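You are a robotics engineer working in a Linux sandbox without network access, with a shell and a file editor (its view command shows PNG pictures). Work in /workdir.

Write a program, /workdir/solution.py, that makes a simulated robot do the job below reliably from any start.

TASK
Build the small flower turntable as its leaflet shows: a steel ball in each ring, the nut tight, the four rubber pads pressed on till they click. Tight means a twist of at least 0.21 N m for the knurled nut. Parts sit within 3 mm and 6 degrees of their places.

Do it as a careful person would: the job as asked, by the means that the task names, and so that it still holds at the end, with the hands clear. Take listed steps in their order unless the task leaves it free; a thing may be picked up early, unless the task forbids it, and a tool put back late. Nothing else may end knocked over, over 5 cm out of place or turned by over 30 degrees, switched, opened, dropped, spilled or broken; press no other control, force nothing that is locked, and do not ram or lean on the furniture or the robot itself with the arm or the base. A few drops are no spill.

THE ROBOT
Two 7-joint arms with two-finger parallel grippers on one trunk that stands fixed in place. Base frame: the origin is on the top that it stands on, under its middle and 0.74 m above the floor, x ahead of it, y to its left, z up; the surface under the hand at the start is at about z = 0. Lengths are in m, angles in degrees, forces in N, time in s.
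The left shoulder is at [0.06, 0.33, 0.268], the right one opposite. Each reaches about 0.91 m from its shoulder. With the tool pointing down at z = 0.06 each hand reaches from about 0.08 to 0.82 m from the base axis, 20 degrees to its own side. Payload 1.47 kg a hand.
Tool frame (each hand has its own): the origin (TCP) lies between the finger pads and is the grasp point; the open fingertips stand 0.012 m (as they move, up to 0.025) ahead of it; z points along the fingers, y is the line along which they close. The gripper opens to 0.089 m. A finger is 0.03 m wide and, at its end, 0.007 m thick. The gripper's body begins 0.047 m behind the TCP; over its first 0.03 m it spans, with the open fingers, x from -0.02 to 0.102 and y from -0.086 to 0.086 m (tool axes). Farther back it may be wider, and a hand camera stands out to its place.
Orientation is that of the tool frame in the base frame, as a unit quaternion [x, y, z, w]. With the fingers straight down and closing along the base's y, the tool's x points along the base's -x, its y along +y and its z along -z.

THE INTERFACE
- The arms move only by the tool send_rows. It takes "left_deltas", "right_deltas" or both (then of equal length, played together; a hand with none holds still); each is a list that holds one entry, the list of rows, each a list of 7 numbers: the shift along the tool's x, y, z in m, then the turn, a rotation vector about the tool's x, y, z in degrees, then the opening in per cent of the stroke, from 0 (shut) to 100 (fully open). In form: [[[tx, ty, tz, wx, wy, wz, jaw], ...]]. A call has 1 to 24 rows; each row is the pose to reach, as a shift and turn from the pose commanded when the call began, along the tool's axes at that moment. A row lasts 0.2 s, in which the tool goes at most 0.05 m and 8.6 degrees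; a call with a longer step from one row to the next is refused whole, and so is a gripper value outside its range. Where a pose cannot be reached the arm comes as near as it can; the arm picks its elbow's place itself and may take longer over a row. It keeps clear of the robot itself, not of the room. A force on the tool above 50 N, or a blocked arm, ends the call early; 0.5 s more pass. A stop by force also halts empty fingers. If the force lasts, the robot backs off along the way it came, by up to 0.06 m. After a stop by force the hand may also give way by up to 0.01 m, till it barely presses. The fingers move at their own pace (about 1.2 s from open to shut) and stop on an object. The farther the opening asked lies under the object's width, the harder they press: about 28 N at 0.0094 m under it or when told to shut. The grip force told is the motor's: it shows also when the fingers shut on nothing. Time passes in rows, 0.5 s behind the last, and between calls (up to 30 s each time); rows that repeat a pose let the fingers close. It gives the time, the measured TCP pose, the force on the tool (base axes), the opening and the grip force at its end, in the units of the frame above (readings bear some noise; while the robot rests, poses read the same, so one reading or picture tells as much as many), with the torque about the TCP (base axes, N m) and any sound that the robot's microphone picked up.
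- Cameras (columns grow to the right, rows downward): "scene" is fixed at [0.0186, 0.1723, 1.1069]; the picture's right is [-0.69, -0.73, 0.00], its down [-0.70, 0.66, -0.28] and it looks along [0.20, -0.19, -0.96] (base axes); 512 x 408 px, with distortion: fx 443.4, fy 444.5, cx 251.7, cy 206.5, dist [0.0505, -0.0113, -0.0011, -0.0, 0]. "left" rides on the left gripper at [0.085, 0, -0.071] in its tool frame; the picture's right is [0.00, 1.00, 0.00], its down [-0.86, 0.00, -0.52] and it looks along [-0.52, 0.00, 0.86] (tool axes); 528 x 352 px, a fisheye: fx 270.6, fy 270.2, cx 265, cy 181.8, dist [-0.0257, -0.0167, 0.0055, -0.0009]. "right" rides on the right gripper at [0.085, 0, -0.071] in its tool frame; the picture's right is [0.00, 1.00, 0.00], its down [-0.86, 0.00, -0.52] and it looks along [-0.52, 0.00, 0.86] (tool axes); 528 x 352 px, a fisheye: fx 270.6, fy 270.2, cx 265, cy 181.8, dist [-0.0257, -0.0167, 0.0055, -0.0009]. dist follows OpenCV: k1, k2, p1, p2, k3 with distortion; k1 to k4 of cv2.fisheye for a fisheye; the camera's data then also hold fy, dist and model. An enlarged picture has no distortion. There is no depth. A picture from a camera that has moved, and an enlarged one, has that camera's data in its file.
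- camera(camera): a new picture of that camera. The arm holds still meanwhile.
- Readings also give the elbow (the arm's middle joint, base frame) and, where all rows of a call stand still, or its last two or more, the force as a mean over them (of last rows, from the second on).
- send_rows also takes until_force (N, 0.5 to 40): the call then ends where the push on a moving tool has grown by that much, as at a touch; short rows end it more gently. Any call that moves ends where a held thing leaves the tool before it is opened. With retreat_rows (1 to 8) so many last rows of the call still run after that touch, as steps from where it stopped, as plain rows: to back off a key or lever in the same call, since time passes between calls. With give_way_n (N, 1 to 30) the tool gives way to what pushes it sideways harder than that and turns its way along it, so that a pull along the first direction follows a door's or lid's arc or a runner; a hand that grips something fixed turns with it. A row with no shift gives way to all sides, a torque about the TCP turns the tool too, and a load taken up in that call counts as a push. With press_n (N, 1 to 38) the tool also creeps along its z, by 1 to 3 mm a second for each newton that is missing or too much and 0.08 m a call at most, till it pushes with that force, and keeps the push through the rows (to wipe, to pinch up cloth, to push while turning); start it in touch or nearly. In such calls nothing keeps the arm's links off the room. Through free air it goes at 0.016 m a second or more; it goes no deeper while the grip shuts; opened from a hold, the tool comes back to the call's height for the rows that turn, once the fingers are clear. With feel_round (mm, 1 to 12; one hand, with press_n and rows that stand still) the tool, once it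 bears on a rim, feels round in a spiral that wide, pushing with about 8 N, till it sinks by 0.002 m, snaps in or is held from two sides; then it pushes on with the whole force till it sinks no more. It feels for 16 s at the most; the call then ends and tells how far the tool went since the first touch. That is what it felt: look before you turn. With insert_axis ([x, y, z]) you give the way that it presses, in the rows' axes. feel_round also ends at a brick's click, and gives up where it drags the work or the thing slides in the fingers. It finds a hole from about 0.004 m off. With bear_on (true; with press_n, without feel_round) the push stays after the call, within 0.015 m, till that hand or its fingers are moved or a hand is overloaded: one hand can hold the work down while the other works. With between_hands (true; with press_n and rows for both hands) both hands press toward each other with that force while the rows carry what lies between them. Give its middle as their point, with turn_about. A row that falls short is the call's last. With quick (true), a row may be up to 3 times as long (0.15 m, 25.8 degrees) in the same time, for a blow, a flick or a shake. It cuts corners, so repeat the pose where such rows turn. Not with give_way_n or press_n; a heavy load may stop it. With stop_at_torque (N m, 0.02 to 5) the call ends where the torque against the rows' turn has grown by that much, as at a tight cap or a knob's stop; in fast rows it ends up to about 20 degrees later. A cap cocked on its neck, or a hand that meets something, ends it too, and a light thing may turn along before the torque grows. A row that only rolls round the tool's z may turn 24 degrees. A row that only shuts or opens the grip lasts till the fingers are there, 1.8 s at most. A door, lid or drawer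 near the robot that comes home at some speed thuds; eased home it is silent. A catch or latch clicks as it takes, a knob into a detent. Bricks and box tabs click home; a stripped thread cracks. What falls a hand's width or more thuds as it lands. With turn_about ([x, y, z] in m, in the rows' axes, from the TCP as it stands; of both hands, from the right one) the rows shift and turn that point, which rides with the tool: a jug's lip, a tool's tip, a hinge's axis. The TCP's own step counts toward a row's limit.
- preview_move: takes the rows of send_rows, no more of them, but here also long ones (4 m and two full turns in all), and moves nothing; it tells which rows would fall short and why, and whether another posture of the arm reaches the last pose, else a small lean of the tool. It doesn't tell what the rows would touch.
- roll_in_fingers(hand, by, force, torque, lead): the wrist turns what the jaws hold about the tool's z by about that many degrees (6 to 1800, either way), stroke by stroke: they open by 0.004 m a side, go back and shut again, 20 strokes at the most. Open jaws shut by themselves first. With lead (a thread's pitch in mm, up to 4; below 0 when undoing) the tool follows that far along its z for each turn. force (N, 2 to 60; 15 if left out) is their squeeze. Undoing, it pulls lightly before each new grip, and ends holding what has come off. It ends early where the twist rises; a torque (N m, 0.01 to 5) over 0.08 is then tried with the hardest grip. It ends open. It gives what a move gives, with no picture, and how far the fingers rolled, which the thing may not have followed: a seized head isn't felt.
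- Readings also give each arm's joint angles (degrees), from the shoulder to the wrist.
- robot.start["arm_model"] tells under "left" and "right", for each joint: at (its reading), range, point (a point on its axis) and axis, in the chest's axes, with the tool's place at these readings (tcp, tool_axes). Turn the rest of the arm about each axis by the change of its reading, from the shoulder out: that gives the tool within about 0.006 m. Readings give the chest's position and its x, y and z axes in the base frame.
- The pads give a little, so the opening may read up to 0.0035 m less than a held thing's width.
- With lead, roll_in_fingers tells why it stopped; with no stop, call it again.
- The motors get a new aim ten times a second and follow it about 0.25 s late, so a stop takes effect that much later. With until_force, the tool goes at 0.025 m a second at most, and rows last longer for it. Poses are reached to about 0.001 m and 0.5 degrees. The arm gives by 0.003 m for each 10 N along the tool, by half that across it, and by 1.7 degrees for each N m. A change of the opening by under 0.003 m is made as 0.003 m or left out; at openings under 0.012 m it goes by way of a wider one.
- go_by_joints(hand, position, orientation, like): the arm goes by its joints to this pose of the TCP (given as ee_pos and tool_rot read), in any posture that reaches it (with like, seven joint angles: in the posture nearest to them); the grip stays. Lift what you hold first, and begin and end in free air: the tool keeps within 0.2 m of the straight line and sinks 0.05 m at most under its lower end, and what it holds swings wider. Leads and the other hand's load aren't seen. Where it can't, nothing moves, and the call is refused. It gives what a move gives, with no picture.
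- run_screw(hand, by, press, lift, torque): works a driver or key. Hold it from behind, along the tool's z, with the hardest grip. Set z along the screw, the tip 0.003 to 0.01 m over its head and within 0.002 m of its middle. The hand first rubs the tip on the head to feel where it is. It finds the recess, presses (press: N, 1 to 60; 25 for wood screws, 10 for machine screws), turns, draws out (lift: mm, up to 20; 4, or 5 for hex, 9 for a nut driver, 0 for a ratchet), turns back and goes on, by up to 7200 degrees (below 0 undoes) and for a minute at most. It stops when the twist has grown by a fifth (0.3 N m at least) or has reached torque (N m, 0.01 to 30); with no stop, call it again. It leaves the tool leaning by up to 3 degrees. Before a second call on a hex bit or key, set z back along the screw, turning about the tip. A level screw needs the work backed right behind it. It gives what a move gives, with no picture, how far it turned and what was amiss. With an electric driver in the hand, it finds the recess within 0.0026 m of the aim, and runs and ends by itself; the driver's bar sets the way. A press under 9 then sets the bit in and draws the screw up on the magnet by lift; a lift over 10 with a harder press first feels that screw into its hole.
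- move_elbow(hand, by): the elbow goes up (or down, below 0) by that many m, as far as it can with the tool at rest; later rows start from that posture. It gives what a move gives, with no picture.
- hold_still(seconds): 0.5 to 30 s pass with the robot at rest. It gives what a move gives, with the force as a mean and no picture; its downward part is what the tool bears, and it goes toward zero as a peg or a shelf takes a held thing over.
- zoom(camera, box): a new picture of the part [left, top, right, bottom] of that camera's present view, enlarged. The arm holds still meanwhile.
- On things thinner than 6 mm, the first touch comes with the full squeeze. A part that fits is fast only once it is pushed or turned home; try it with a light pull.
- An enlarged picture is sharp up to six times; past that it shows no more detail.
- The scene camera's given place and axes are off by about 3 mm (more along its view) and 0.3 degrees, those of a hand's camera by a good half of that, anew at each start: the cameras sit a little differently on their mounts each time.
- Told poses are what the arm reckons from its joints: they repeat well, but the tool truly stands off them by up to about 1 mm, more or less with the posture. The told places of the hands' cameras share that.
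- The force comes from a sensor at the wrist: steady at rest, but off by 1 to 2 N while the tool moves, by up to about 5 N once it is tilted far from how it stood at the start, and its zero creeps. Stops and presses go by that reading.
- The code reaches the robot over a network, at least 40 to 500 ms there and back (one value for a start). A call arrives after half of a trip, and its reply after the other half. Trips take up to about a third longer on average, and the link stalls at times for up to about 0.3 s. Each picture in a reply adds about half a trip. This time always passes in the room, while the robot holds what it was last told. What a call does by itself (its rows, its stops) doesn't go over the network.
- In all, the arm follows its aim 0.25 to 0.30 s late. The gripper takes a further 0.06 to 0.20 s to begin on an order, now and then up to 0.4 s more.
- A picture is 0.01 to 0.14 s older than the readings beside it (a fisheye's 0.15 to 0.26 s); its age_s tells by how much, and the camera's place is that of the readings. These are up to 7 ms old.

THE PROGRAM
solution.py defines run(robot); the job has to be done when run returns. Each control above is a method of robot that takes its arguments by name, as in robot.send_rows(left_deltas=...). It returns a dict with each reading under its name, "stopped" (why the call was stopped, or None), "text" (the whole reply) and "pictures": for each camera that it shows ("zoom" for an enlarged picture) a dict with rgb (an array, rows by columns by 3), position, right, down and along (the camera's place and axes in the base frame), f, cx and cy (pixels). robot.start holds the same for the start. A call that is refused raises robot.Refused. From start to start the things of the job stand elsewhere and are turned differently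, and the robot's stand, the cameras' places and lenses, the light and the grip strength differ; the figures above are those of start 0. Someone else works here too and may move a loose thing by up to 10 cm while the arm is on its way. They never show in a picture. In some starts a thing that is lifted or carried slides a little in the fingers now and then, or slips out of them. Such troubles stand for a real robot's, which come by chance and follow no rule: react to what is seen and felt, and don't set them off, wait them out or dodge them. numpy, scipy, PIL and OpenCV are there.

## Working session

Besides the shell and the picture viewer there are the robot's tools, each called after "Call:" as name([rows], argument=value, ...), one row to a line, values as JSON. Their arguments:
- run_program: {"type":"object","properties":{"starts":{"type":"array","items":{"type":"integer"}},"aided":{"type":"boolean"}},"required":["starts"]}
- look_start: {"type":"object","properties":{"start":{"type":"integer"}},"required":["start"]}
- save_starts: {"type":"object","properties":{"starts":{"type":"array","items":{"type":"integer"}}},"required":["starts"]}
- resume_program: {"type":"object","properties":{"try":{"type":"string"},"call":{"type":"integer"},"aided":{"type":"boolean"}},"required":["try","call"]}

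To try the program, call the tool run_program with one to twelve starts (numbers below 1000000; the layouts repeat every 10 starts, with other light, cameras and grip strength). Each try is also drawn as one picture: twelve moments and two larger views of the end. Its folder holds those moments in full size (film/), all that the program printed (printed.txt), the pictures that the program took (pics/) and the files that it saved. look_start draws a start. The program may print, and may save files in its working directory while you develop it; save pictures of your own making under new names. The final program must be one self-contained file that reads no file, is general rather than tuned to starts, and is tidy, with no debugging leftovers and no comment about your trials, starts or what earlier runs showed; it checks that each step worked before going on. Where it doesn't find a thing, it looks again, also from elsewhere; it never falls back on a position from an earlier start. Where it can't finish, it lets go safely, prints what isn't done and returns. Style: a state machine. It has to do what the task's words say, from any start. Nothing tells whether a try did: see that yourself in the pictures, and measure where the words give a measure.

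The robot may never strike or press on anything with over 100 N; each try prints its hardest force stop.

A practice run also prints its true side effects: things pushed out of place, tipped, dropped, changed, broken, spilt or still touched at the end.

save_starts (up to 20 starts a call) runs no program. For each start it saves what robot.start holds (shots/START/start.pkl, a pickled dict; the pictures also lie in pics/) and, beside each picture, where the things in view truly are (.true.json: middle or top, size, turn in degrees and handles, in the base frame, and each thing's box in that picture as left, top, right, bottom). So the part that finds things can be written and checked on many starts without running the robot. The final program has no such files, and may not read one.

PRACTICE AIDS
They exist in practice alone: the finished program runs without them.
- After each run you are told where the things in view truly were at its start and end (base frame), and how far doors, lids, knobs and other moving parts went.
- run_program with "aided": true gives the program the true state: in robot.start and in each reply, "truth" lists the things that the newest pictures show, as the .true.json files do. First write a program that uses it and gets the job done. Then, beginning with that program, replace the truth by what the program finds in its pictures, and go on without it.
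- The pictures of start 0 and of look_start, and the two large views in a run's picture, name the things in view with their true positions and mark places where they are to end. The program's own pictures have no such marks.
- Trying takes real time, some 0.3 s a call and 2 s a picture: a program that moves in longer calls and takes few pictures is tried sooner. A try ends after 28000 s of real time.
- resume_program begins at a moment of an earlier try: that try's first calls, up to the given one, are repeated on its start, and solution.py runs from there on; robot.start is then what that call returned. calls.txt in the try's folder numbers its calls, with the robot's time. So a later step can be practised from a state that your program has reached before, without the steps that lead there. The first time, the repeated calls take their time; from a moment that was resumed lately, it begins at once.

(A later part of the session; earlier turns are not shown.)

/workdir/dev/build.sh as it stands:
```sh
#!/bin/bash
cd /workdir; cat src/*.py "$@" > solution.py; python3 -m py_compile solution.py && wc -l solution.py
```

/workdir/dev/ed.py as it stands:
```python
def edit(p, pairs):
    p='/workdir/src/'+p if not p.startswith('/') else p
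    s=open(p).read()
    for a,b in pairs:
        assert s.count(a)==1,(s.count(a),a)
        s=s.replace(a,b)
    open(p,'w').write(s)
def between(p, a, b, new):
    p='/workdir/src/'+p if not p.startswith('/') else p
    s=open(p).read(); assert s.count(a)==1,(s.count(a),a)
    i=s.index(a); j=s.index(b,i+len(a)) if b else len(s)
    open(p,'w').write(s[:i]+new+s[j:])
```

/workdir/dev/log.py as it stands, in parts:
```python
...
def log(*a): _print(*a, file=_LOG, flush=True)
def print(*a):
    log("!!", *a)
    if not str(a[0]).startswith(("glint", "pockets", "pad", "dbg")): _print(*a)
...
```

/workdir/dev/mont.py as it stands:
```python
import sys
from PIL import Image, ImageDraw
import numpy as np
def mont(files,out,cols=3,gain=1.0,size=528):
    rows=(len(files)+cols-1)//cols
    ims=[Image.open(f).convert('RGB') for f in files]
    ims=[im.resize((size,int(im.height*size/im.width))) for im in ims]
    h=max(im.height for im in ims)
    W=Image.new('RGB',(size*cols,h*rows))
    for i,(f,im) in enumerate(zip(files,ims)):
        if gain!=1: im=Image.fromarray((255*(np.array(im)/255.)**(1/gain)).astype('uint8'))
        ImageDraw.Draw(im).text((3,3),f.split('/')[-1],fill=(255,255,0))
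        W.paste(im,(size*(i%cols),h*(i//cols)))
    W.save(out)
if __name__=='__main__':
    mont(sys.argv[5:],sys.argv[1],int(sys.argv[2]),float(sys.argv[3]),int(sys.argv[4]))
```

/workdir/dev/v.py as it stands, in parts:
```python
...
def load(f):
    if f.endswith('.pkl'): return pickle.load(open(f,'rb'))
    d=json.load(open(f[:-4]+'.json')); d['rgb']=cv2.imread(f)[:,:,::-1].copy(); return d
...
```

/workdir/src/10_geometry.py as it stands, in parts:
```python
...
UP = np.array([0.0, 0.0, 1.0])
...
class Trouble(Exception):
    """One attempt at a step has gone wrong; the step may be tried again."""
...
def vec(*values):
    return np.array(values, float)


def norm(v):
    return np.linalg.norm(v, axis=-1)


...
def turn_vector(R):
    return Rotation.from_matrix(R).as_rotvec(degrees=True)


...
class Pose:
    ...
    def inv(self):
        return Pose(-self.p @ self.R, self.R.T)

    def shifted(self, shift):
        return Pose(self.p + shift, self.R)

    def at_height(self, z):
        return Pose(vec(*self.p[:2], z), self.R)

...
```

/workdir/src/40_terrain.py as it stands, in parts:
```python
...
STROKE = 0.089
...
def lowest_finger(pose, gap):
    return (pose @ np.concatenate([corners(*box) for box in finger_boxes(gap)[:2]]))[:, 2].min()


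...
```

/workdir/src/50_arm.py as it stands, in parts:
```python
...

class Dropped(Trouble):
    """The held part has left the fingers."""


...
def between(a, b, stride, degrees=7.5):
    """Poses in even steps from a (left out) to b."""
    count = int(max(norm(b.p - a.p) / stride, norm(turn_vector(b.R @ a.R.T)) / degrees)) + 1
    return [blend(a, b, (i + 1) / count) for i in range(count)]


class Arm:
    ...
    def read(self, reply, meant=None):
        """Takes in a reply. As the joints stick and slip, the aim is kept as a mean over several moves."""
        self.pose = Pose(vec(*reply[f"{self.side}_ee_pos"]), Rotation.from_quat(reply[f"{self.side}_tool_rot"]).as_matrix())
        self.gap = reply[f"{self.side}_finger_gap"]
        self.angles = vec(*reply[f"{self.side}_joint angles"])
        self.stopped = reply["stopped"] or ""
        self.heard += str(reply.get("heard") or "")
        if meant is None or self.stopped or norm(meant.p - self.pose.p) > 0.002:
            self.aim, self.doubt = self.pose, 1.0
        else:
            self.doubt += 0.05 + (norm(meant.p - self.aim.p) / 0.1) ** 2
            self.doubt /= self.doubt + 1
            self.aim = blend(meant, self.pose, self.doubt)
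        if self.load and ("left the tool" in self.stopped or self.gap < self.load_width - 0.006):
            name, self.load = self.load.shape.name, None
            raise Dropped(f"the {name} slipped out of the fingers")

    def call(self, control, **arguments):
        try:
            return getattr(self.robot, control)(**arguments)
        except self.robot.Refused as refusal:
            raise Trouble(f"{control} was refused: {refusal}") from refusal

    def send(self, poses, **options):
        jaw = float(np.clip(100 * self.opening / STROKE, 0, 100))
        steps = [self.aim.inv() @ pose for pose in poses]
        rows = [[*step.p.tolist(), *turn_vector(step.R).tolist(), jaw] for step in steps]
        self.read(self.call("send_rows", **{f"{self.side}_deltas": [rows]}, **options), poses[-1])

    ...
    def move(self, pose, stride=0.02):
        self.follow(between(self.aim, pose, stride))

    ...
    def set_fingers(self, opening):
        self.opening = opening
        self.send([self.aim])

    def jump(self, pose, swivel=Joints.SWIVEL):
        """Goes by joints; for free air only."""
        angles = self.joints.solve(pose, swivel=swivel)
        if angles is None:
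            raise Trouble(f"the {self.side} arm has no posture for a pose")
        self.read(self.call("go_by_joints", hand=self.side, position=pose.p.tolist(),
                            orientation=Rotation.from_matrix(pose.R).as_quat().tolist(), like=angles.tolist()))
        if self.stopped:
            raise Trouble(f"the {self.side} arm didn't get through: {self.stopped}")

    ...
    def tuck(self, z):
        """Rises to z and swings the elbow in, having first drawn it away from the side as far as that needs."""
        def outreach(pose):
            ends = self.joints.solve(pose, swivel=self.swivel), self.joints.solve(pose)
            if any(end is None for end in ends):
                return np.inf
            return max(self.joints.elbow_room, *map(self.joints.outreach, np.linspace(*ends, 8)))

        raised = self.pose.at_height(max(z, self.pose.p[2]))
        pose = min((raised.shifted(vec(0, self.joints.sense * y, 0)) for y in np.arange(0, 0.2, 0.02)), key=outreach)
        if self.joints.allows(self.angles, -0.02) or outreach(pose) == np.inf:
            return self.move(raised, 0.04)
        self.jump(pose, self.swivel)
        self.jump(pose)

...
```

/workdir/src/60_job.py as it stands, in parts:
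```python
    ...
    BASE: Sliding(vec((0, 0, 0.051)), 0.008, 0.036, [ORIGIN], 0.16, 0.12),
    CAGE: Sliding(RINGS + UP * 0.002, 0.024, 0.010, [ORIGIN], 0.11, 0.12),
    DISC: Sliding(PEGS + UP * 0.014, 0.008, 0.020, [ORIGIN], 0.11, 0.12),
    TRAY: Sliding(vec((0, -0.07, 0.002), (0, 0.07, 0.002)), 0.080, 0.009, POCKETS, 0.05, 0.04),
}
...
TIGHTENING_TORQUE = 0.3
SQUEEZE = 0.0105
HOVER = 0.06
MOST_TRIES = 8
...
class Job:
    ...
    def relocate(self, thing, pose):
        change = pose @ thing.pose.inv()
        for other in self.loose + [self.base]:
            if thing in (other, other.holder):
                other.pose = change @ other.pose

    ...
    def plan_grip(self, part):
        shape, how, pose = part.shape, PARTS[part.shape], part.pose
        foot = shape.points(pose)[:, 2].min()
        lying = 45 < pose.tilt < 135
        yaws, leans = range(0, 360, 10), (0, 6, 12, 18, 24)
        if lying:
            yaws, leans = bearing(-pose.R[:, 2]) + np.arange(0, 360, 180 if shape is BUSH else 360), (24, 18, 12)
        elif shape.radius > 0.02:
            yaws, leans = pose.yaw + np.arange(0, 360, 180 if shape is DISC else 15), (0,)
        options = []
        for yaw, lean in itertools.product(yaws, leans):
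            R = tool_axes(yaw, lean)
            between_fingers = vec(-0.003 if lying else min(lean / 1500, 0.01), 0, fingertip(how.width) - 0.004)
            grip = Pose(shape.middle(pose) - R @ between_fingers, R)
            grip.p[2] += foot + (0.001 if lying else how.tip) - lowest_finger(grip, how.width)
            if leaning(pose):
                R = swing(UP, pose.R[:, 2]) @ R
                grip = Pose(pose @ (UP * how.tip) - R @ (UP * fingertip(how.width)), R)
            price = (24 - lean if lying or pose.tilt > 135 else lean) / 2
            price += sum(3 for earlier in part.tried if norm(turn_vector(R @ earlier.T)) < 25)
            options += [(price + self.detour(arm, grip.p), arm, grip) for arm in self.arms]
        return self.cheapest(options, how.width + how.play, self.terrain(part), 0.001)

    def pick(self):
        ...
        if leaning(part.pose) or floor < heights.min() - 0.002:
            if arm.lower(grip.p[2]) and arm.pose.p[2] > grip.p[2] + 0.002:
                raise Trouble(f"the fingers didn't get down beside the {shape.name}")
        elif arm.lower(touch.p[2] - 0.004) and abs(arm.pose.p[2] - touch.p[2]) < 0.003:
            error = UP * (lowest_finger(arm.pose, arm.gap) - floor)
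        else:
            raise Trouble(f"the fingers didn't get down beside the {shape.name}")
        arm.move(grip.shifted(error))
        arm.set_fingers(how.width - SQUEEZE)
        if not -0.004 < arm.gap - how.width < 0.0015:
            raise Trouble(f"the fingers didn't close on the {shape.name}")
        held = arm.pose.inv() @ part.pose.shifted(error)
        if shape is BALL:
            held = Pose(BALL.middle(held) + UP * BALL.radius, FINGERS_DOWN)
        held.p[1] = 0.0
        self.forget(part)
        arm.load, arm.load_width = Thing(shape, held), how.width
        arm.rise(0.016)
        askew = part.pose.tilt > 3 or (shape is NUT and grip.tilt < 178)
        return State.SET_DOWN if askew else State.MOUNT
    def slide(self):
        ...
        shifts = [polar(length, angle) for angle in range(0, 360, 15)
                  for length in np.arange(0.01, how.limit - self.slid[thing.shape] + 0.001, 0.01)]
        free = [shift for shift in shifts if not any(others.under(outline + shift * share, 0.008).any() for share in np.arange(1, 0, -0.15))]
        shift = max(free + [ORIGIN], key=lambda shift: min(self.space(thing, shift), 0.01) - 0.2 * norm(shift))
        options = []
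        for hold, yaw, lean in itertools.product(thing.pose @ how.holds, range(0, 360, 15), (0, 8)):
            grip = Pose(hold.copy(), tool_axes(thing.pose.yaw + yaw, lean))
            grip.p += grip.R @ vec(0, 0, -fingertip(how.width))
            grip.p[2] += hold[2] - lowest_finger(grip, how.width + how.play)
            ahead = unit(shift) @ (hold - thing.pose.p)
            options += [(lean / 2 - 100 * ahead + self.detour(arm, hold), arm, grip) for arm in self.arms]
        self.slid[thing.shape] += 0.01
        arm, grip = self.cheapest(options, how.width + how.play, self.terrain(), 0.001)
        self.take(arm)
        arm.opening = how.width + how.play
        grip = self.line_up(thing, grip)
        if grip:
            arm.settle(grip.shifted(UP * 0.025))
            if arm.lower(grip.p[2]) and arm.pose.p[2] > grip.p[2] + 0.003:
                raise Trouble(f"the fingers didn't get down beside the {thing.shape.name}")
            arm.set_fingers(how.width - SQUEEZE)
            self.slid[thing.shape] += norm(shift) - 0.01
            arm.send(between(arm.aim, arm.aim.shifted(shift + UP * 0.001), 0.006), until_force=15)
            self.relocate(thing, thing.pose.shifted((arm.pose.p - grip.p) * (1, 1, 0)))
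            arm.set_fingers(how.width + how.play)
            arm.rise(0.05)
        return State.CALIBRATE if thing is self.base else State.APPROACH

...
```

```bash
cd /workdir; python3 - <<'E'
import json,glob
f=glob.glob('/workdir/shots/4/pics/*.true.json')
for x in f:
    d=json.load(open(x)); print(x,[t['name'] for t in d['things']], list(d.keys()))
print(d['things'][0])
E
ls shots/4/pics runs/024_start27/pics | head -30; python3 dev/mont.py /tmp/m.png 3 1.2 520 shots/4/pics/000_scene.png shots/4/pics/000_right.png shots/14/pics/000_right.png runs/024_start27/pics/000_scene.png runs/024_start27/pics/000_right.png runs/024_start27/film/00_0s.png
```

```text
/workdir/shots/4/pics/000_scene.true.json ['green spindle base', 'brass bush', 'ball cage', 'steel ball', 'steel ball', 'steel ball', 'steel ball', 'steel ball', 'steel ball', 'steel ball', 'steel ball', 'plywood disc', 'thick washer', 'knurled nut', 'rubber pad', 'rubber pad'] ['time_s', 'things']
/workdir/shots/4/pics/000_right.true.json ['green spindle base', 'brass bush', 'ball cage', 'steel ball', 'steel ball', 'steel ball', 'steel ball', 'steel ball', 'steel ball', 'steel ball', 'steel ball', 'plywood disc', 'thick washer', 'knurled nut', 'rubber pad', 'rubber pad'] ['time_s', 'things']
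/workdir/shots/4/pics/000_left.true.json ['green spindle base', 'brass bush', 'ball cage', 'steel ball', 'steel ball', 'steel ball', 'steel ball', 'steel ball', 'steel ball', 'steel ball', 'steel ball', 'plywood disc', 'thick washer', 'knurled nut', 'rubber pad', 'rubber pad'] ['time_s', 'things']
{'name': 'green spindle base', 'centre': [0.372, -0.048, 0.035], 'size': [0.19, 0.19, 0.069], 'yaw': -85.0, 'tilt': 0, 'foot_top_z': [0.0, 0.069], 'box': [157, -45, 364, 124]}
runs/024_start27/pics:
000_left.json
000_left.png
000_right.json
000_right.png
000_scene.json
000_scene.png
010_right.json
010_right.png
012_right.json
012_right.png
014_right.json
014_right.png
018_left.json
018_left.png
020_left.json
020_left.png
023_left.json
023_left.png
028_zoom.json
028_zoom.png
037_zoom.json
037_zoom.png
041_zoom.json
041_zoom.png
044_zoom.json
044_zoom.png
051_zoom.json
051_zoom.png
060_zoom.json
```

View /tmp/m.png

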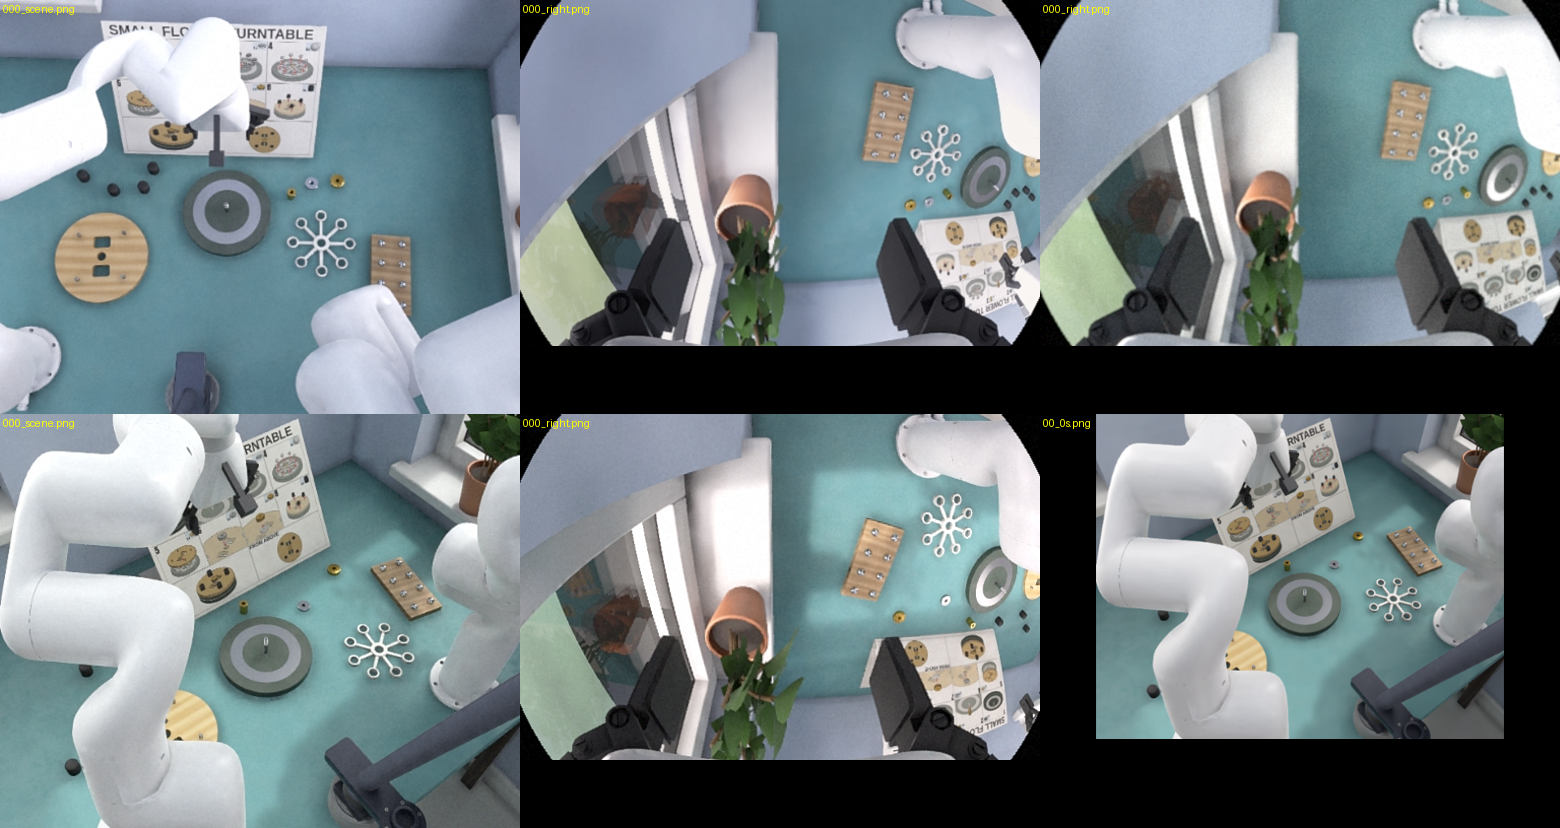

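```bash
cd /workdir; cat > /tmp/e.py <<'E'
exec(open('/workdir/dev/ed.py').read())
edit('50_arm.py',[('''        """Rises to z and swings the elbow in, having first drawn it away from the side as far as that needs."""''',
'''        """Draws the hand in from the side without turning it, rises to z and swings the elbow in."""'''),
('''        raised = self.pose.at_height(max(z, self.pose.p[2]))
        pose = min(''','''        x, y, height = self.pose.p
        if abs(y) > 0.45:
            self.move(Pose(vec(max(x, 0.28), 0.42 * np.sign(y), max(height, 0.3)), self.pose.R), 0.03)
        raised = self.pose.at_height(max(z, self.pose.p[2]))
        pose = min(''')])
edit('60_job.py',[('vec((0, -0.07, 0.002), (0, 0.07, 0.002))','vec((0, -0.07, 0.004), (0, 0.07, 0.004))'),
('RINGS + UP * 0.002, 0.024','RINGS + UP * 0.003, 0.024'),
('lowest_finger(grip, how.width + how.play)\n            ahead','lowest_finger(grip, how.width)\n            ahead'),
('''            self.slid[thing.shape] += norm(shift) - 0.01
            arm.send(between(arm.aim, arm.aim.shifted(shift + UP * 0.001), 0.006), until_force=15)
            self.relocate(thing, thing.pose.shifted((arm.pose.p - grip.p) * (1, 1, 0)))
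''','''            arm.send(between(arm.aim, arm.aim.shifted(shift + UP * 0.001), 0.006), until_force=15)
            shift = (arm.pose.p - grip.p) * (1, 1, 0)
            self.slid[thing.shape] += norm(shift)
            self.relocate(thing, thing.pose.shifted(shift))
'''),
('''        self.slid[thing.shape] += 0.01
''','''        self.slid[thing.shape] += 0.003
''')])
E
python3 /tmp/e.py; dev/build.sh dev/log.py; grep -l "slipped" runs/*/log.txt | xargs grep -H "slipped"
```

```text
1632 solution.py
runs/020_start24/log.txt:!! MOUNT: the nut slipped out of the fingers.
runs/023_start22/log.txt:!! PICK: the washer slipped out of the fingers.
runs/024_start29/log.txt:!! MOUNT: the washer slipped out of the fingers.
```

Call:
run_program(starts=[30,27])

```text
start 30: the program ran to its end; ended at 909 s after 451 calls; force stops 0; side effects: none; picture: runs/025_start30/film.png
truly, at the start (base frame, m): green spindle base middle [0.258, 0.118, 0.035], turned -81.0 degrees; brass bush middle [0.428, 0.004, 0.015], turned -106.0 degrees; ball cage middle [0.259, -0.103, 0.005], turned -79.0 degrees; steel ball middle [0.149, -0.256, 0.019], turned -95.0 degrees; steel ball middle [0.191, -0.26, 0.019], turned -95.0 degrees; steel ball middle [0.233, -0.263, 0.019], turned -95.0 degrees; steel ball middle [0.275, -0.267, 0.019], turned -95.0 degrees; steel ball middle [0.146, -0.298, 0.019], turned -95.0 degrees; steel ball middle [0.188, -0.302, 0.019], turned -95.0 degrees; steel ball middle [0.229, -0.305, 0.019], turned -95.0 degrees; steel ball middle [0.271, -0.309, 0.019], turned -95.0 degrees; plywood disc middle [0.265, 0.382, 0.012], turned -100.0 degrees; thick washer middle [0.422, -0.065, 0.004], turned -100.0 degrees; knurled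 nut middle [0.429, -0.149, 0.006], turned -58.0 degrees; rubber pad middle [0.402, 0.201, 0.013], turned -77.0 degrees; rubber pad middle [0.446, 0.329, 0.013], turned -95.0 degrees
truly, at the end (base frame, m): green spindle base middle [0.258, 0.118, 0.035], turned -81.0 degrees; brass bush middle [0.259, 0.119, 0.034], turned -66.0 degrees; ball cage middle [0.259, 0.119, 0.025], turned -60.0 degrees; plywood disc middle [0.258, 0.119, 0.047], turned -151.0 degrees; thick washer middle [0.258, 0.118, 0.053], turned -94.0 degrees; knurled nut middle [0.258, 0.118, 0.063], turned -93.0 degrees; rubber pad middle [0.322, 0.102, 0.061], turned -87.0 degrees; rubber pad middle [0.241, 0.056, 0.061], turned -153.0 degrees; rubber pad middle [0.195, 0.137, 0.061], turned -163.0 degrees; rubber pad middle [0.276, 0.183, 0.061], turned -108.0 degrees; potted bay middle [0.294, -0.497, 0.253], turned 0.0 degrees; bay pot middle [0.3, -0.509, 0.138], turned 0.0 degrees
The disc isn't where it was; looking for it.
The turntable is built.

start 27: the program ran to its end; ended at 857 s after 428 calls; force stops 0; side effects: none; picture: runs/025_start27/film.png
truly, at the start (base frame, m): green spindle base middle [0.337, -0.051, 0.035], turned -89.0 degrees; brass bush middle [0.464, -0.084, 0.015], turned -116.0 degrees; ball cage middle [0.213, -0.251, 0.005], turned -99.0 degrees; steel ball middle [0.247, -0.383, 0.019], turned -101.0 degrees; steel ball middle [0.288, -0.391, 0.019], turned -101.0 degrees; steel ball middle [0.33, -0.4, 0.019], turned -101.0 degrees; steel ball middle [0.371, -0.408, 0.019], turned -101.0 degrees; steel ball middle [0.239, -0.424, 0.019], turned -101.0 degrees; steel ball middle [0.28, -0.433, 0.019], turned -101.0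 degrees; steel ball middle [0.321, -0.441, 0.019], turned -101.0 degrees; steel ball middle [0.362, -0.449, 0.019], turned -101.0 degrees; plywood disc middle [0.3, 0.204, 0.012], turned -88.0 degrees; thick washer middle [0.397, -0.199, 0.004], turned -105.0 degrees; knurled nut middle [0.441, -0.323, 0.006], turned -121.0 degrees; rubber pad middle [0.472, 0.057, 0.013], turned -100.0 degrees; rubber pad middle [0.454, 0.188, 0.013], turned -128.0 degrees
truly, at the end (base frame, m): green spindle base middle [0.336, -0.051, 0.035], turned -89.0 degrees; ball cage middle [0.337, -0.051, 0.025], turned -74.0 degrees; plywood disc middle [0.336, -0.051, 0.047], turned -119.0 degrees; thick washer middle [0.336, -0.05, 0.053], turned -71.0 degrees; knurled nut middle [0.336, -0.051, 0.063], turned -90.0 degrees; rubber pad middle [0.354, -0.114, 0.061], turned -86.0 degrees; rubber pad middle [0.272, -0.069, 0.061], turned -176.0 degrees; rubber pad middle [0.399, -0.032, 0.061], turned -157.0 degrees; rubber pad middle [0.317, 0.013, 0.061], turned -178.0 degrees; potted bay middle [0.341, -0.646, 0.253], turned -43.0 degrees
The turntable is built.
```

```bash
cd /workdir; ls runs/025_start27/film; python3 - <<'E'
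import cv2,glob,numpy as np
rows=[]
for r in ('024_start27','025_start27'):
    fs=sorted(glob.glob(f'/workdir/runs/{r}/film/*.png'))
    ims=[cv2.imread(f) for f in (fs[0],fs[1],fs[2],fs[-1])]
    h,w=ims[0].shape[:2]
    rows.append(np.hstack([cv2.resize(i[:h//3,int(w*.7):],None,fx=2.4,fy=2.4,interpolation=cv2.INTER_CUBIC) for i in ims]))
cv2.imwrite('/tmp/m.png',np.vstack(rows))
E
head -8 runs/025_start27/log.txt; grep -A22 "== slide" runs/025_start30/log.txt | grep -v glint | cut -c1-250
```

```text
00_0s.png
01_49s.png
02_84s.png
03_110s.png
04_139s.png
05_177s.png
06_242s.png
07_302s.png
08_374s.png
09_479s.png
10_713s.png
11_857s.png
== survey bush t=0.0
     1.4 r send_ n=1  p=[ 185.6 -595.8  394.4] gap=88.8 F=[0.0, -0.1, 0.0] sw=-78 q4,7=[120, 112] out=0.291  
     3.4 r send_ n=7  p=[ 279.4 -419.8  394.3] gap=88.8 F=[-0.3, -0.6, -0.1] sw=-87 q4,7=[125, 132] out=0.237  
     4.2 r send_ n=1  p=[ 279.4 -419.7  420. ] gap=88.8 F=[-0.1, -0.4, -0.2] sw=-87 q4,7=[120, 133] out=0.245  
     9.4 r go_by n=0  p=[ 300.3 -329.6  520.1] gap=88.8 F=[-0.4, -0.5, -0.2] sw=-19 q4,7=[95, -96] out=0.400  
    10.3 l send_ n=1  p=[461.8 -31.5 305.3] gap=88.8 F=[0.2, 0.0, 0.2] sw=28 q4,7=[89, -137] out=0.359  
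    11.6 l send_ n=3  p=[461.8 -31.3 419.6] gap=88.8 F=[-0.1, 0.1, -0.1] sw=27 q4,7=[62, -136] out=0.341  
    13.5 l go_by n=0  p=[299.5 330.2 520. ] gap=88.8 F=[-0.3, 0.4, 0.2] sw=-21 q4,7=[95, -96] out=0.398  
== slide ball t=193.3
   199.5 r send_ n=24  p=[ 271.  -124.    96.7] gap=88.7 F=[-0.1, 0.2, 0.0] sw=-28 q4,7=[162, -54] out=0.412  
   203.8 r send_ n=18  p=[ 279.7 -288.    79.5] gap=88.7 F=[0.0, 0.3, 0.1] sw=-50 q4,7=[175, -6] out=0.362  
    fit#24 ball block score 0.93 at [ 210.56 -283.51    0.4 ] moved [0.56 0.49 0.4 ] yaw 85.5 tilt 0.0
   205.2 r send_ n=3  p=[ 280.4 -289.1   43.7] gap=88.7 F=[-0.3, -0.3, 0.1] sw=-51 q4,7=[176, -6] out=0.378  
   208.5 r send_ n=13 {'until_force': 3.0} p=[ 281.  -289.    19.4] gap=88.7 F=[0.0, 0.0, 0.0] sw=-48 q4,7=[177, -4] out=0.393  
   209.9 r send_ n=1  p=[ 281.1 -288.9   19.4] gap=80.1 F=[-0.4, -0.1, 2.3] sw=-49 q4,7=[177, -3] out=0.392  
   213.0 r send_ n=7 {'until_force': 15} p=[ 319.2 -278.3   20.3] gap=80.1 F=[0.0, -0.1, 0.1] sw=-61 q4,7=[170, 3] out=0.397  
   214.3 r send_ n=1  p=[ 319.4 -278.1   21.2] gap=88.7 F=[0.2, 0.1, -0.2] sw=-60 q4,7=[170, 3] out=0.397  
   216.7 r send_ n=5  p=[ 319.9 -278.5   70.6] gap=88.7 F=[0.0, -0.1, 0.1] sw=-50 q4,7=[168, 0] out=0.381  
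== approach ball t=216.7
   218.1 r go_by n=0  p=[ 320.  -278.3   70.7] gap=88.7 F=[0.1, -0.1, 0.1] sw=-25 q4,7=[169, 7] out=0.409  
   220.3 r send_ n=8  p=[ 184.5 -289.2  103.2] gap=27.5 F=[0.2, -0.2, -0.2] sw=-15 q4,7=[172, 7] out=0.410  
    fit#25 ball block score 1.00 at [ 249.41 -272.75    0.77] moved [2.   0.11 0.77] yaw 85.3 tilt 0.0
--
== slide disc t=447.3
   452.2 r send_ n=17  p=[ 331.2 -219.5  401. ] gap=24.5 F=[0.2, 0.1, -0.5] sw=-1 q4,7=[118, -74] out=0.443  
   453.5 r go_by n=0  p=[ 300.3 -330.5  519.9] gap=24.5 F=[-0.2, -0.4, -0.2] sw=-20 q4,7=[95, -96] out=0.398  
   457.2 l send_ n=15  p=[319.1 419.7  98.6] gap=28.4 F=[-0.1, -0.4, -0.1] sw=-18 q4,7=[166, -89] out=0.408  
    fit#65 disc score 0.90 at [265.86 381.27   0.29] moved [-1.14  0.27  0.29] yaw 80.1 tilt 0.0
   458.7 l send_ n=3  p=[319.1 419.6  62.7] gap=28.4 F=[-0.3, -0.5, -0.3] sw=-18 q4,7=[168, -88] out=0.421  
   459.6 l send_ n=1  p=[320.1 419.4  63. ] gap=28.4 F=[-0.3, -0.3, -0.4] sw=-17 q4,7=[168, -88] out=0.421  
   462.8 l send_ n=13 {'until_force': 3.0} p=[320.  418.9  38.4] gap=28.4 F=[-0.2, -0.3, -0.1] sw=-17 q4,7=[168, -88] out=0.431  
   464.2 l send_ n=1  p=[320.  418.9  38.4] gap=0.0 F=[-0.1, -0.4, -0.4] sw=-17 q4,7=[168, -88] out=0.431  
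   466.1 l send_ n=6 {'until_force': 15} p=[350.7 418.5  39.4] gap=0.0 F=[0.0, -0.2, -0.3] sw=-17 q4,7=[163, -86] out=0.438  
   467.6 l send_ n=1  p=[350.7 419.3  39.6] gap=28.1 F=[-0.2, -0.2, -0.2] sw=-17 q4,7=[163, -87] out=0.438  
   469.2 l send_ n=5  p=[349.8 418.6  89.9] gap=28.1 F=[0.0, -0.5, -0.4] sw=-16 q4,7=[161, -86] out=0.422  
== approach disc t=469.2
   471.7 l send_ n=9  p=[296.9 380.5  85.9] gap=52.0 F=[-0.2, -0.6, -0.1] sw=-9 q4,7=[172, -111] out=0.413  
    fit#66 disc score 0.16 at [294.54 387.09  -0.55] moved [-0.17  0.55 -0.55] yaw 86.6 tilt 0.0
    fit#67 disc score 0.15 at [292.11 394.29   0.96] moved [-0.6  -0.25  0.96] yaw 71.5 tilt 0.0
    fit#68 disc score 0.17 at [282.77 389.63   0.1 ] moved [0.06 1.09 0.1 ] yaw 82.2 tilt 0.0
    fit#69 disc score 0.13 at [296.17 381.59   0.12] moved [-0.54  1.06  0.12] yaw 80.2 tilt 0.0
    fit#70 disc score 0.15 at [281.73 389.36  -0.54] moved [-1.04 -0.27 -0.63] yaw 82.6 tilt 0.8
!! The disc isn't where it was; looking for it.
== approach disc t=471.7
== search disc t=471.7
   475.2 l send_ n=11  p=[296.8 447.  330.4] gap=52.0 F=[-0.4, -0.8, 0.4] sw=2 q4,7=[132, -116] out=0.416  
```

View /tmp/m.png

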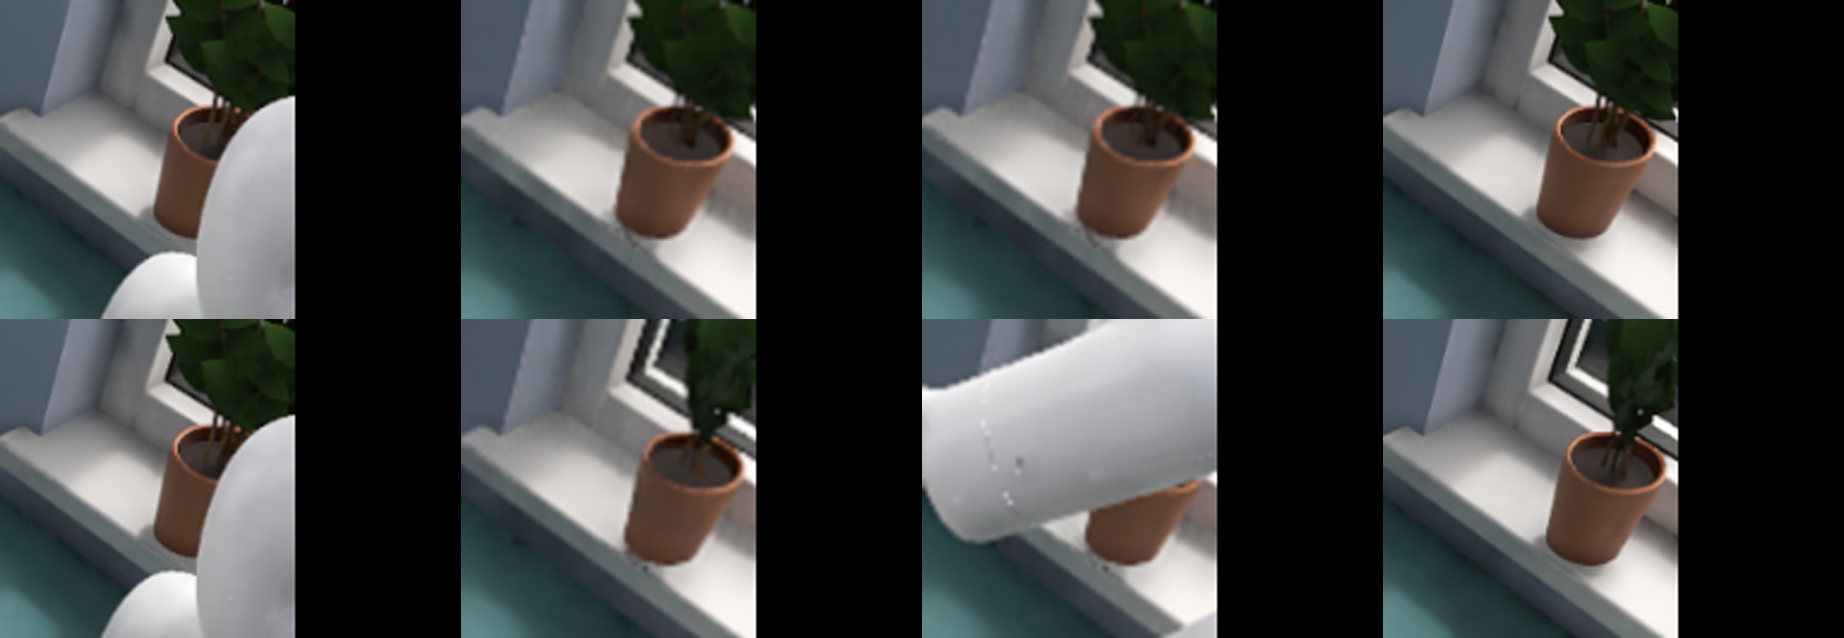

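View /workdir/runs/025_start27/film.png

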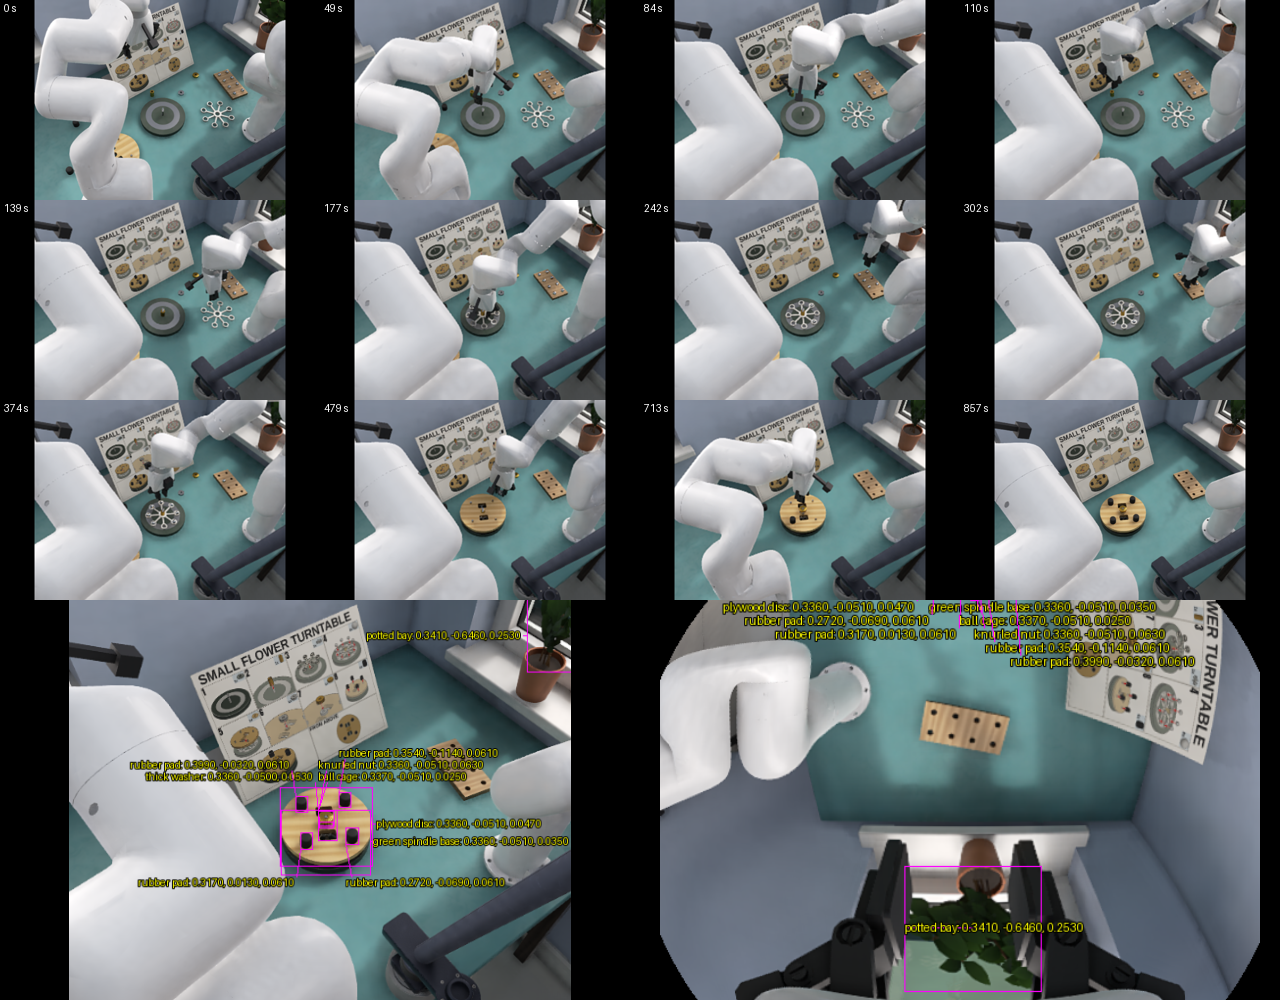

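```bash
cd /workdir; cat > /tmp/e.py <<'E'
exec(open('/workdir/dev/ed.py').read())
edit('50_arm.py',[('''            self.move(Pose(vec(max(x, 0.28), 0.42 * np.sign(y), max(height, 0.3)), self.pose.R), 0.03)
''','''            for ahead, aside in ((x, min(abs(y), 0.5)), (max(x, 0.28), 0.4)):
                self.move(Pose(vec(ahead, aside * np.sign(y), max(height, 0.3)), self.pose.R), 0.03)
''')])
E
python3 /tmp/e.py; grep -A50 "== search disc" runs/025_start30/log.txt | grep -v glint | cut -c1-200
```

```text
== search disc t=471.7
   475.2 l send_ n=11  p=[296.8 447.  330.4] gap=52.0 F=[-0.4, -0.8, 0.4] sw=2 q4,7=[132, -116] out=0.416  
   476.9 l send_ n=1  p=[296.8 447.  330.3] gap=88.7 F=[-0.4, -0.9, 0.5] sw=2 q4,7=[132, -116] out=0.416  
    fit#71 disc score 0.92 at [351.18 433.55   0.72] moved [0.47 1.02 0.72] yaw 81.6 tilt 0.0
== approach disc t=476.9
   478.7 l go_by n=0  p=[296.9 447.1 330.1] gap=88.7 F=[-0.2, -0.8, 0.3] sw=-25 q4,7=[131, -124] out=0.374  
   481.4 l send_ n=10  p=[351.  433.3  85.9] gap=52.0 F=[-0.2, -0.2, -0.2] sw=-32 q4,7=[160, -120] out=0.416  
    fit#72 disc score 0.92 at [350.45 433.2    0.42] moved [-0.73 -0.35  0.42] yaw 81.7 tilt 0.0
== pick disc t=481.4
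   483.2 l send_ n=3  p=[350.1 433.4  49.2] gap=52.0 F=[-0.2, -0.4, -0.3] sw=-32 q4,7=[162, -119] out=0.432  
   484.1 l send_ n=1  p=[350.  433.3  48.9] gap=52.0 F=[-0.2, -0.3, -0.4] sw=-32 q4,7=[162, -119] out=0.432  
   487.8 l send_ n=16 {'until_force': 3.0} p=[351.1 433.4  22.6] gap=52.0 F=[-0.5, -0.5, 0.1] sw=-32 q4,7=[162, -118] out=0.446 stopped in row 16 (left hand): TOUCH; the commanded pose now lies on the
   488.7 l send_ n=1  p=[350.6 433.4  26.1] gap=52.0 F=[-0.2, -0.6, -0.4] sw=-32 q4,7=[162, -118] out=0.444  
   490.1 l send_ n=1  p=[350.9 433.4  26. ] gap=36.0 F=[-0.1, -0.9, 0.6] sw=-32 q4,7=[162, -118] out=0.445  
   491.2 l send_ n=2  p=[350.2 433.2  42.2] gap=36.0 F=[-0.2, -0.4, -2.5] sw=-32 q4,7=[162, -118] out=0.436  
== mount disc t=491.2
   495.5 l send_ n=18  p=[256.5 117.7 103. ] gap=36.0 F=[-0.3, -0.4, -2.3] sw=-9 q4,7=[162, -117] out=0.434  
   496.3 l send_ n=1  p=[257.8 118.9 103.4] gap=36.0 F=[-0.3, -0.4, -2.5] sw=-10 q4,7=[162, -117] out=0.433  
   497.2 l send_ n=1  p=[258.  118.1 103. ] gap=36.0 F=[-0.1, -0.5, -2.2] sw=-12 q4,7=[162, -118] out=0.430  
   500.4 l send_ n=13 {'until_force': 3.0} p=[257.6 118.8  77.8] gap=36.0 F=[-0.1, -0.4, -2.5] sw=-15 q4,7=[163, -117] out=0.419  
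    fit#73 disc score 1.00 at [257.84 119.04  52.53] moved [0.57 0.15 0.01] yaw 29.4 tilt 0.2
    fit#74 pin score 0.92 at [258.96 118.8   69.49] moved [1.77 0.62 0.  ] yaw 0.0 tilt 0.0
   501.5 l send_ n=1  p=[258.8 118.6  78.4] gap=36.0 F=[0.0, -0.4, -2.6] sw=-15 q4,7=[163, -117] out=0.419  
   504.2 l send_ n=10 {'until_force': 4.0} p=[259.3 119.   62.4] gap=36.0 F=[-0.2, -0.3, -2.3] sw=-16 q4,7=[164, -116] out=0.411 stopped in row 10 (left hand): TOUCH; the commanded pose now lies on th
   505.5 l send_ n=1  p=[259.6 118.6  62.3] gap=43.5 F=[-0.2, -0.5, -0.5] sw=-16 q4,7=[164, -116] out=0.411  
   506.9 l send_ n=4  p=[258.7 118.7 102.7] gap=43.5 F=[0.1, -0.6, -0.2] sw=-11 q4,7=[162, -117] out=0.432  
== inspect disc t=506.9
   508.4 l send_ n=4  p=[256.6 118.8 160.1] gap=43.5 F=[0.1, -0.3, -0.4] sw=-5 q4,7=[158, -118] out=0.455  
    fit#75 disc score 1.00 at [259.72 118.69  36.92] moved [0.53 0.51 0.12] yaw 29.3 tilt 0.0
    fit#76 disc score 0.90 at [259.69 118.69  36.89] moved [-0.03  0.    0.09] yaw 29.4 tilt 0.0
== approach washer t=508.4
   510.1 l go_by n=0  p=[256.7 118.7 159.8] gap=43.5 F=[-0.3, -0.5, -0.4] sw=-25 q4,7=[157, -124] out=0.427  
   513.2 l send_ n=12  p=[425.  -65.1  85.2] gap=39.6 F=[0.1, -0.4, -0.5] sw=-33 q4,7=[110, -95] out=0.361  
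    fit#77 washer score 0.91 at [422.49 -64.39   0.01] moved [0.79 0.21 0.01] yaw -0.1 tilt 0.0
== pick washer t=513.2
   514.8 l send_ n=4  p=[422.5 -65.3  35.3] gap=39.6 F=[0.3, -0.3, 0.0] sw=-26 q4,7=[111, -92] out=0.352  
   515.7 l send_ n=1  p=[422.5 -64.4  35.6] gap=39.6 F=[-0.4, -0.7, -0.2] sw=-27 q4,7=[112, -92] out=0.354  
   518.1 l send_ n=9 {'until_force': 3.0} p=[422.4 -64.5  24.2] gap=39.6 F=[-0.4, 0.2, 0.5] sw=-25 q4,7=[112, -91] out=0.351 stopped in row 9 (left hand): TOUCH; the commanded pose now lies on the row
   519.1 l send_ n=1  p=[422.3 -64.8  26.2] gap=39.6 F=[-0.1, -0.4, -0.1] sw=-25 q4,7=[112, -91] out=0.351  
   521.1 l send_ n=1  p=[422.3 -64.9  26.3] gap=26.0 F=[-0.2, -0.4, -0.3] sw=-24 q4,7=[112, -91] out=0.350  
   522.2 l send_ n=2  p=[422.5 -64.   42.1] gap=26.0 F=[-0.1, -0.5, -0.7] sw=-27 q4,7=[112, -92] out=0.354  
== mount washer t=522.2
   525.9 l send_ n=15  p=[258.9 118.2 124.9] gap=26.0 F=[0.0, -0.4, -0.8] sw=-34 q4,7=[160, -136] out=0.411  
   526.8 l send_ n=1  p=[258.9 118.2 124.6] gap=26.0 F=[0.0, -0.5, -0.8] sw=-34 q4,7=[160, -136] out=0.411  
   527.6 l send_ n=1  p=[260.  119.3 125.7] gap=26.0 F=[-0.1, -0.5, -0.8] sw=-33 q4,7=[160, -136] out=0.411  
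   528.5 l send_ n=1  p=[259.7 118.4 125.3] gap=26.0 F=[0.0, -0.4, -0.9] sw=-34 q4,7=[160, -136] out=0.411  
    fit#78 washer score 0.93 at [260.18 118.45  99.72] moved [ 0.16 -0.09  0.1 ] yaw -0.6 tilt 0.2
    fit#79 pin score 0.96 at [258.34 118.35  69.8 ] moved [-1.38 -0.34  0.  ] yaw 0.0 tilt 0.0
   529.7 l send_ n=2  p=[257.7 118.2  98.4] gap=26.0 F=[-0.2, -0.3, -0.5] sw=-36 q4,7=[162, -135] out=0.404  
   533.3 l send_ n=14 {'until_force': 4.0} p=[257.9 117.8  75.1] gap=26.0 F=[-0.1, -0.3, 0.4] sw=-40 q4,7=[163, -134] out=0.396 stopped in row 14 (left hand): TOUCH; the commanded pose now lies on the
   534.6 l send_ n=1  p=[257.9 117.8  75. ] gap=36.0 F=[-0.1, -0.6, -0.3] sw=-40 q4,7=[163, -134] out=0.396  
```

```bash
cd /workdir; cat > /tmp/e.py <<'E'
exec(open('/workdir/dev/ed.py').read())
edit('50_arm.py',[('''    def jump(self, pose''','''    def close_on(self, shape, width):
        self.set_fingers(width - SQUEEZE)
        if not -0.004 < self.gap - width < 0.0015:
            raise Trouble(f"the fingers didn't close on the {shape.name}")

    def jump(self, pose'''),
('''class Dropped(Trouble):
    """The held part has left the fingers."""
''','''SQUEEZE = 0.0105        # how far under a part's width the fingers are told to go
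'''),('raise Dropped(','raise Trouble(')])
edit('60_job.py',[('SQUEEZE = 0.0105\n',''),
('''        arm.set_fingers(how.width - SQUEEZE)
        if not -0.004 < arm.gap - how.width < 0.0015:
            raise Trouble(f"the fingers didn't close on the {shape.name}")
''','''        arm.close_on(shape, how.width)
'''),
('''            arm.set_fingers(how.width - SQUEEZE)
''','''            arm.close_on(thing.shape, how.width)
''')])
E
python3 /tmp/e.py; grep -n Dropped src/*; for f in runs/020_start24 runs/023_start22 runs/024_start29; do grep -B5 "slipped" $f/log.txt | cut -c1-330; done
cat > dev/fault.py <<'E'


# ---- development: drops parts on purpose
import random as _random
FAULTS = @@
_rng = [None]; _count = {}
_travel, _follow = Arm.travel, Arm.follow
def _f_travel(self, goal, terrain):
    self.fault = None
    if self.load:
        name = self.load.shape.name
        n = _count[name] = _count.get(name, 0) + 1
        if _rng[0] is None: _rng[0] = _random.Random(str(self.robot.start["left_ee_pos"]) + str(FAULTS))
        share = FAULTS.get((name, n))
        self.fault = _rng[0].random() if share == "r" else share
    return _travel(self, goal, terrain)
def _f_follow(self, path):
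    share, self.fault = getattr(self, "fault", None), None
    if share is None: return _follow(self, path)
    k = min(len(path), max(1, int(share * len(path)) + 2))
    if k > 24: _follow(self, path[:k - 24])
    poses = path[max(0, k - 24):k]
    steps = [self.aim.inv() @ pose for pose in poses]
    rows = [[*s.p.tolist(), *turn_vector(s.R).tolist(), float(np.clip(100 * (self.opening if i < len(steps) - 3 else self.load_width + 0.012) / STROKE, 0, 100))] for i, s in enumerate(steps)]
    load, self.load = self.load, None
    self.read(self.call("send_rows", **{f"{self.side}_deltas": [rows]}), poses[-1])
    print(f"FAULT {load.shape.name} share {share:.2f} at {(self.pose @ load.pose).p * 1000} t={_T[0]}")
    self.load = load
    self.send([self.aim])
Arm.travel, Arm.follow = _f_travel, _f_follow
E
cat > dev/fb.sh <<'E'
#!/bin/bash
# usage: dev/fb.sh '{("ball",1):"r"}'
cd /workdir; python3 - "$1" <<'P'
import sys
open('/tmp/fault.py','w').write(open('/workdir/dev/log.py').read()+open('/workdir/dev/fault.py').read().replace('@@',sys.argv[1]))
P
dev/build.sh /tmp/fault.py
E
chmod +x dev/fb.sh; dev/fb.sh '{("ball",1):"r",("ball",4):"r",("ball",7):"r",("ball",10):"r"}'
```

```text
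   563.7 r send_ n=1  p=[ 449.8 -287.6   26.1] gap=42.0 F=[0.0, -0.1, -0.4] sw=-33 q4,7=[145, -88] out=0.436  
   565.1 r send_ n=1  p=[ 450.  -287.5   26.1] gap=29.3 F=[0.1, -0.2, -0.1] sw=-33 q4,7=[145, -88] out=0.436  
   566.4 r send_ n=2  p=[ 449.5 -287.1   42.4] gap=28.9 F=[0.0, 0.1, 0.0] sw=-34 q4,7=[145, -90] out=0.432  
== mount nut t=566.4
   567.5 r send_ n=14  p=[ 448.7 -284.3   44.7] gap=18.8 F=[0.0, -0.1, -0.2] sw=-34 q4,7=[145, -89] out=0.431 stopped in row 1 (right hand): the held thing left the tool; the commanded pose is now the 
!! MOUNT: the nut slipped out of the fingers.
   472.7 r send_ n=1  p=[ 477.7 -179.7   35.4] gap=40.3 F=[-0.2, 0.4, 0.5] sw=-36 q4,7=[134, -131] out=0.430  
   475.0 r send_ n=9 {'until_force': 3.0} p=[ 477.9 -179.7   24. ] gap=40.3 F=[-0.7, 0.2, 0.8] sw=-34 q4,7=[134, -130] out=0.431 stopped in row 9 (right hand): TOUCH; the commanded pose now lies on the row's line, as fa 
   475.9 r send_ n=1  p=[ 476.6 -178.9   26.3] gap=40.3 F=[-0.3, 0.5, 0.2] sw=-35 q4,7=[134, -130] out=0.430  
   477.4 r send_ n=1  p=[ 476.7 -178.9   26.3] gap=26.1 F=[-0.4, 0.3, 0.2] sw=-35 q4,7=[134, -130] out=0.430  
   478.8 r send_ n=2  p=[ 476.7 -179.    41.3] gap=17.2 F=[-0.3, 0.5, 0.7] sw=-37 q4,7=[134, -132] out=0.430 stopped in row 2 (right hand): the held thing left the tool; the commanded pose is now the 
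!! PICK: the washer slipped out of the fingers.
   455.2 r send_ n=1  p=[ 339.  -114.7   26.3] gap=39.6 F=[0.0, -0.6, -0.2] sw=-25 q4,7=[153, -8] out=0.400  
   456.7 r send_ n=1  p=[ 339.1 -114.6   26.4] gap=27.6 F=[0.1, -0.6, -0.1] sw=-25 q4,7=[153, -8] out=0.400  
   457.7 r send_ n=2  p=[ 338.4 -114.1   42.5] gap=27.6 F=[-0.1, -0.5, -0.8] sw=-26 q4,7=[153, -12] out=0.401  
== mount washer t=457.7
   460.8 r send_ n=12  p=[247.8  72.4 124.9] gap=17.6 F=[0.1, -0.5, -0.4] sw=-24 q4,7=[131, -11] out=0.372 stopped in row 12 (right hand): the held thing left the tool; the commanded pose is now th 
!! MOUNT: the washer slipped out of the fingers.
1664 solution.py
```

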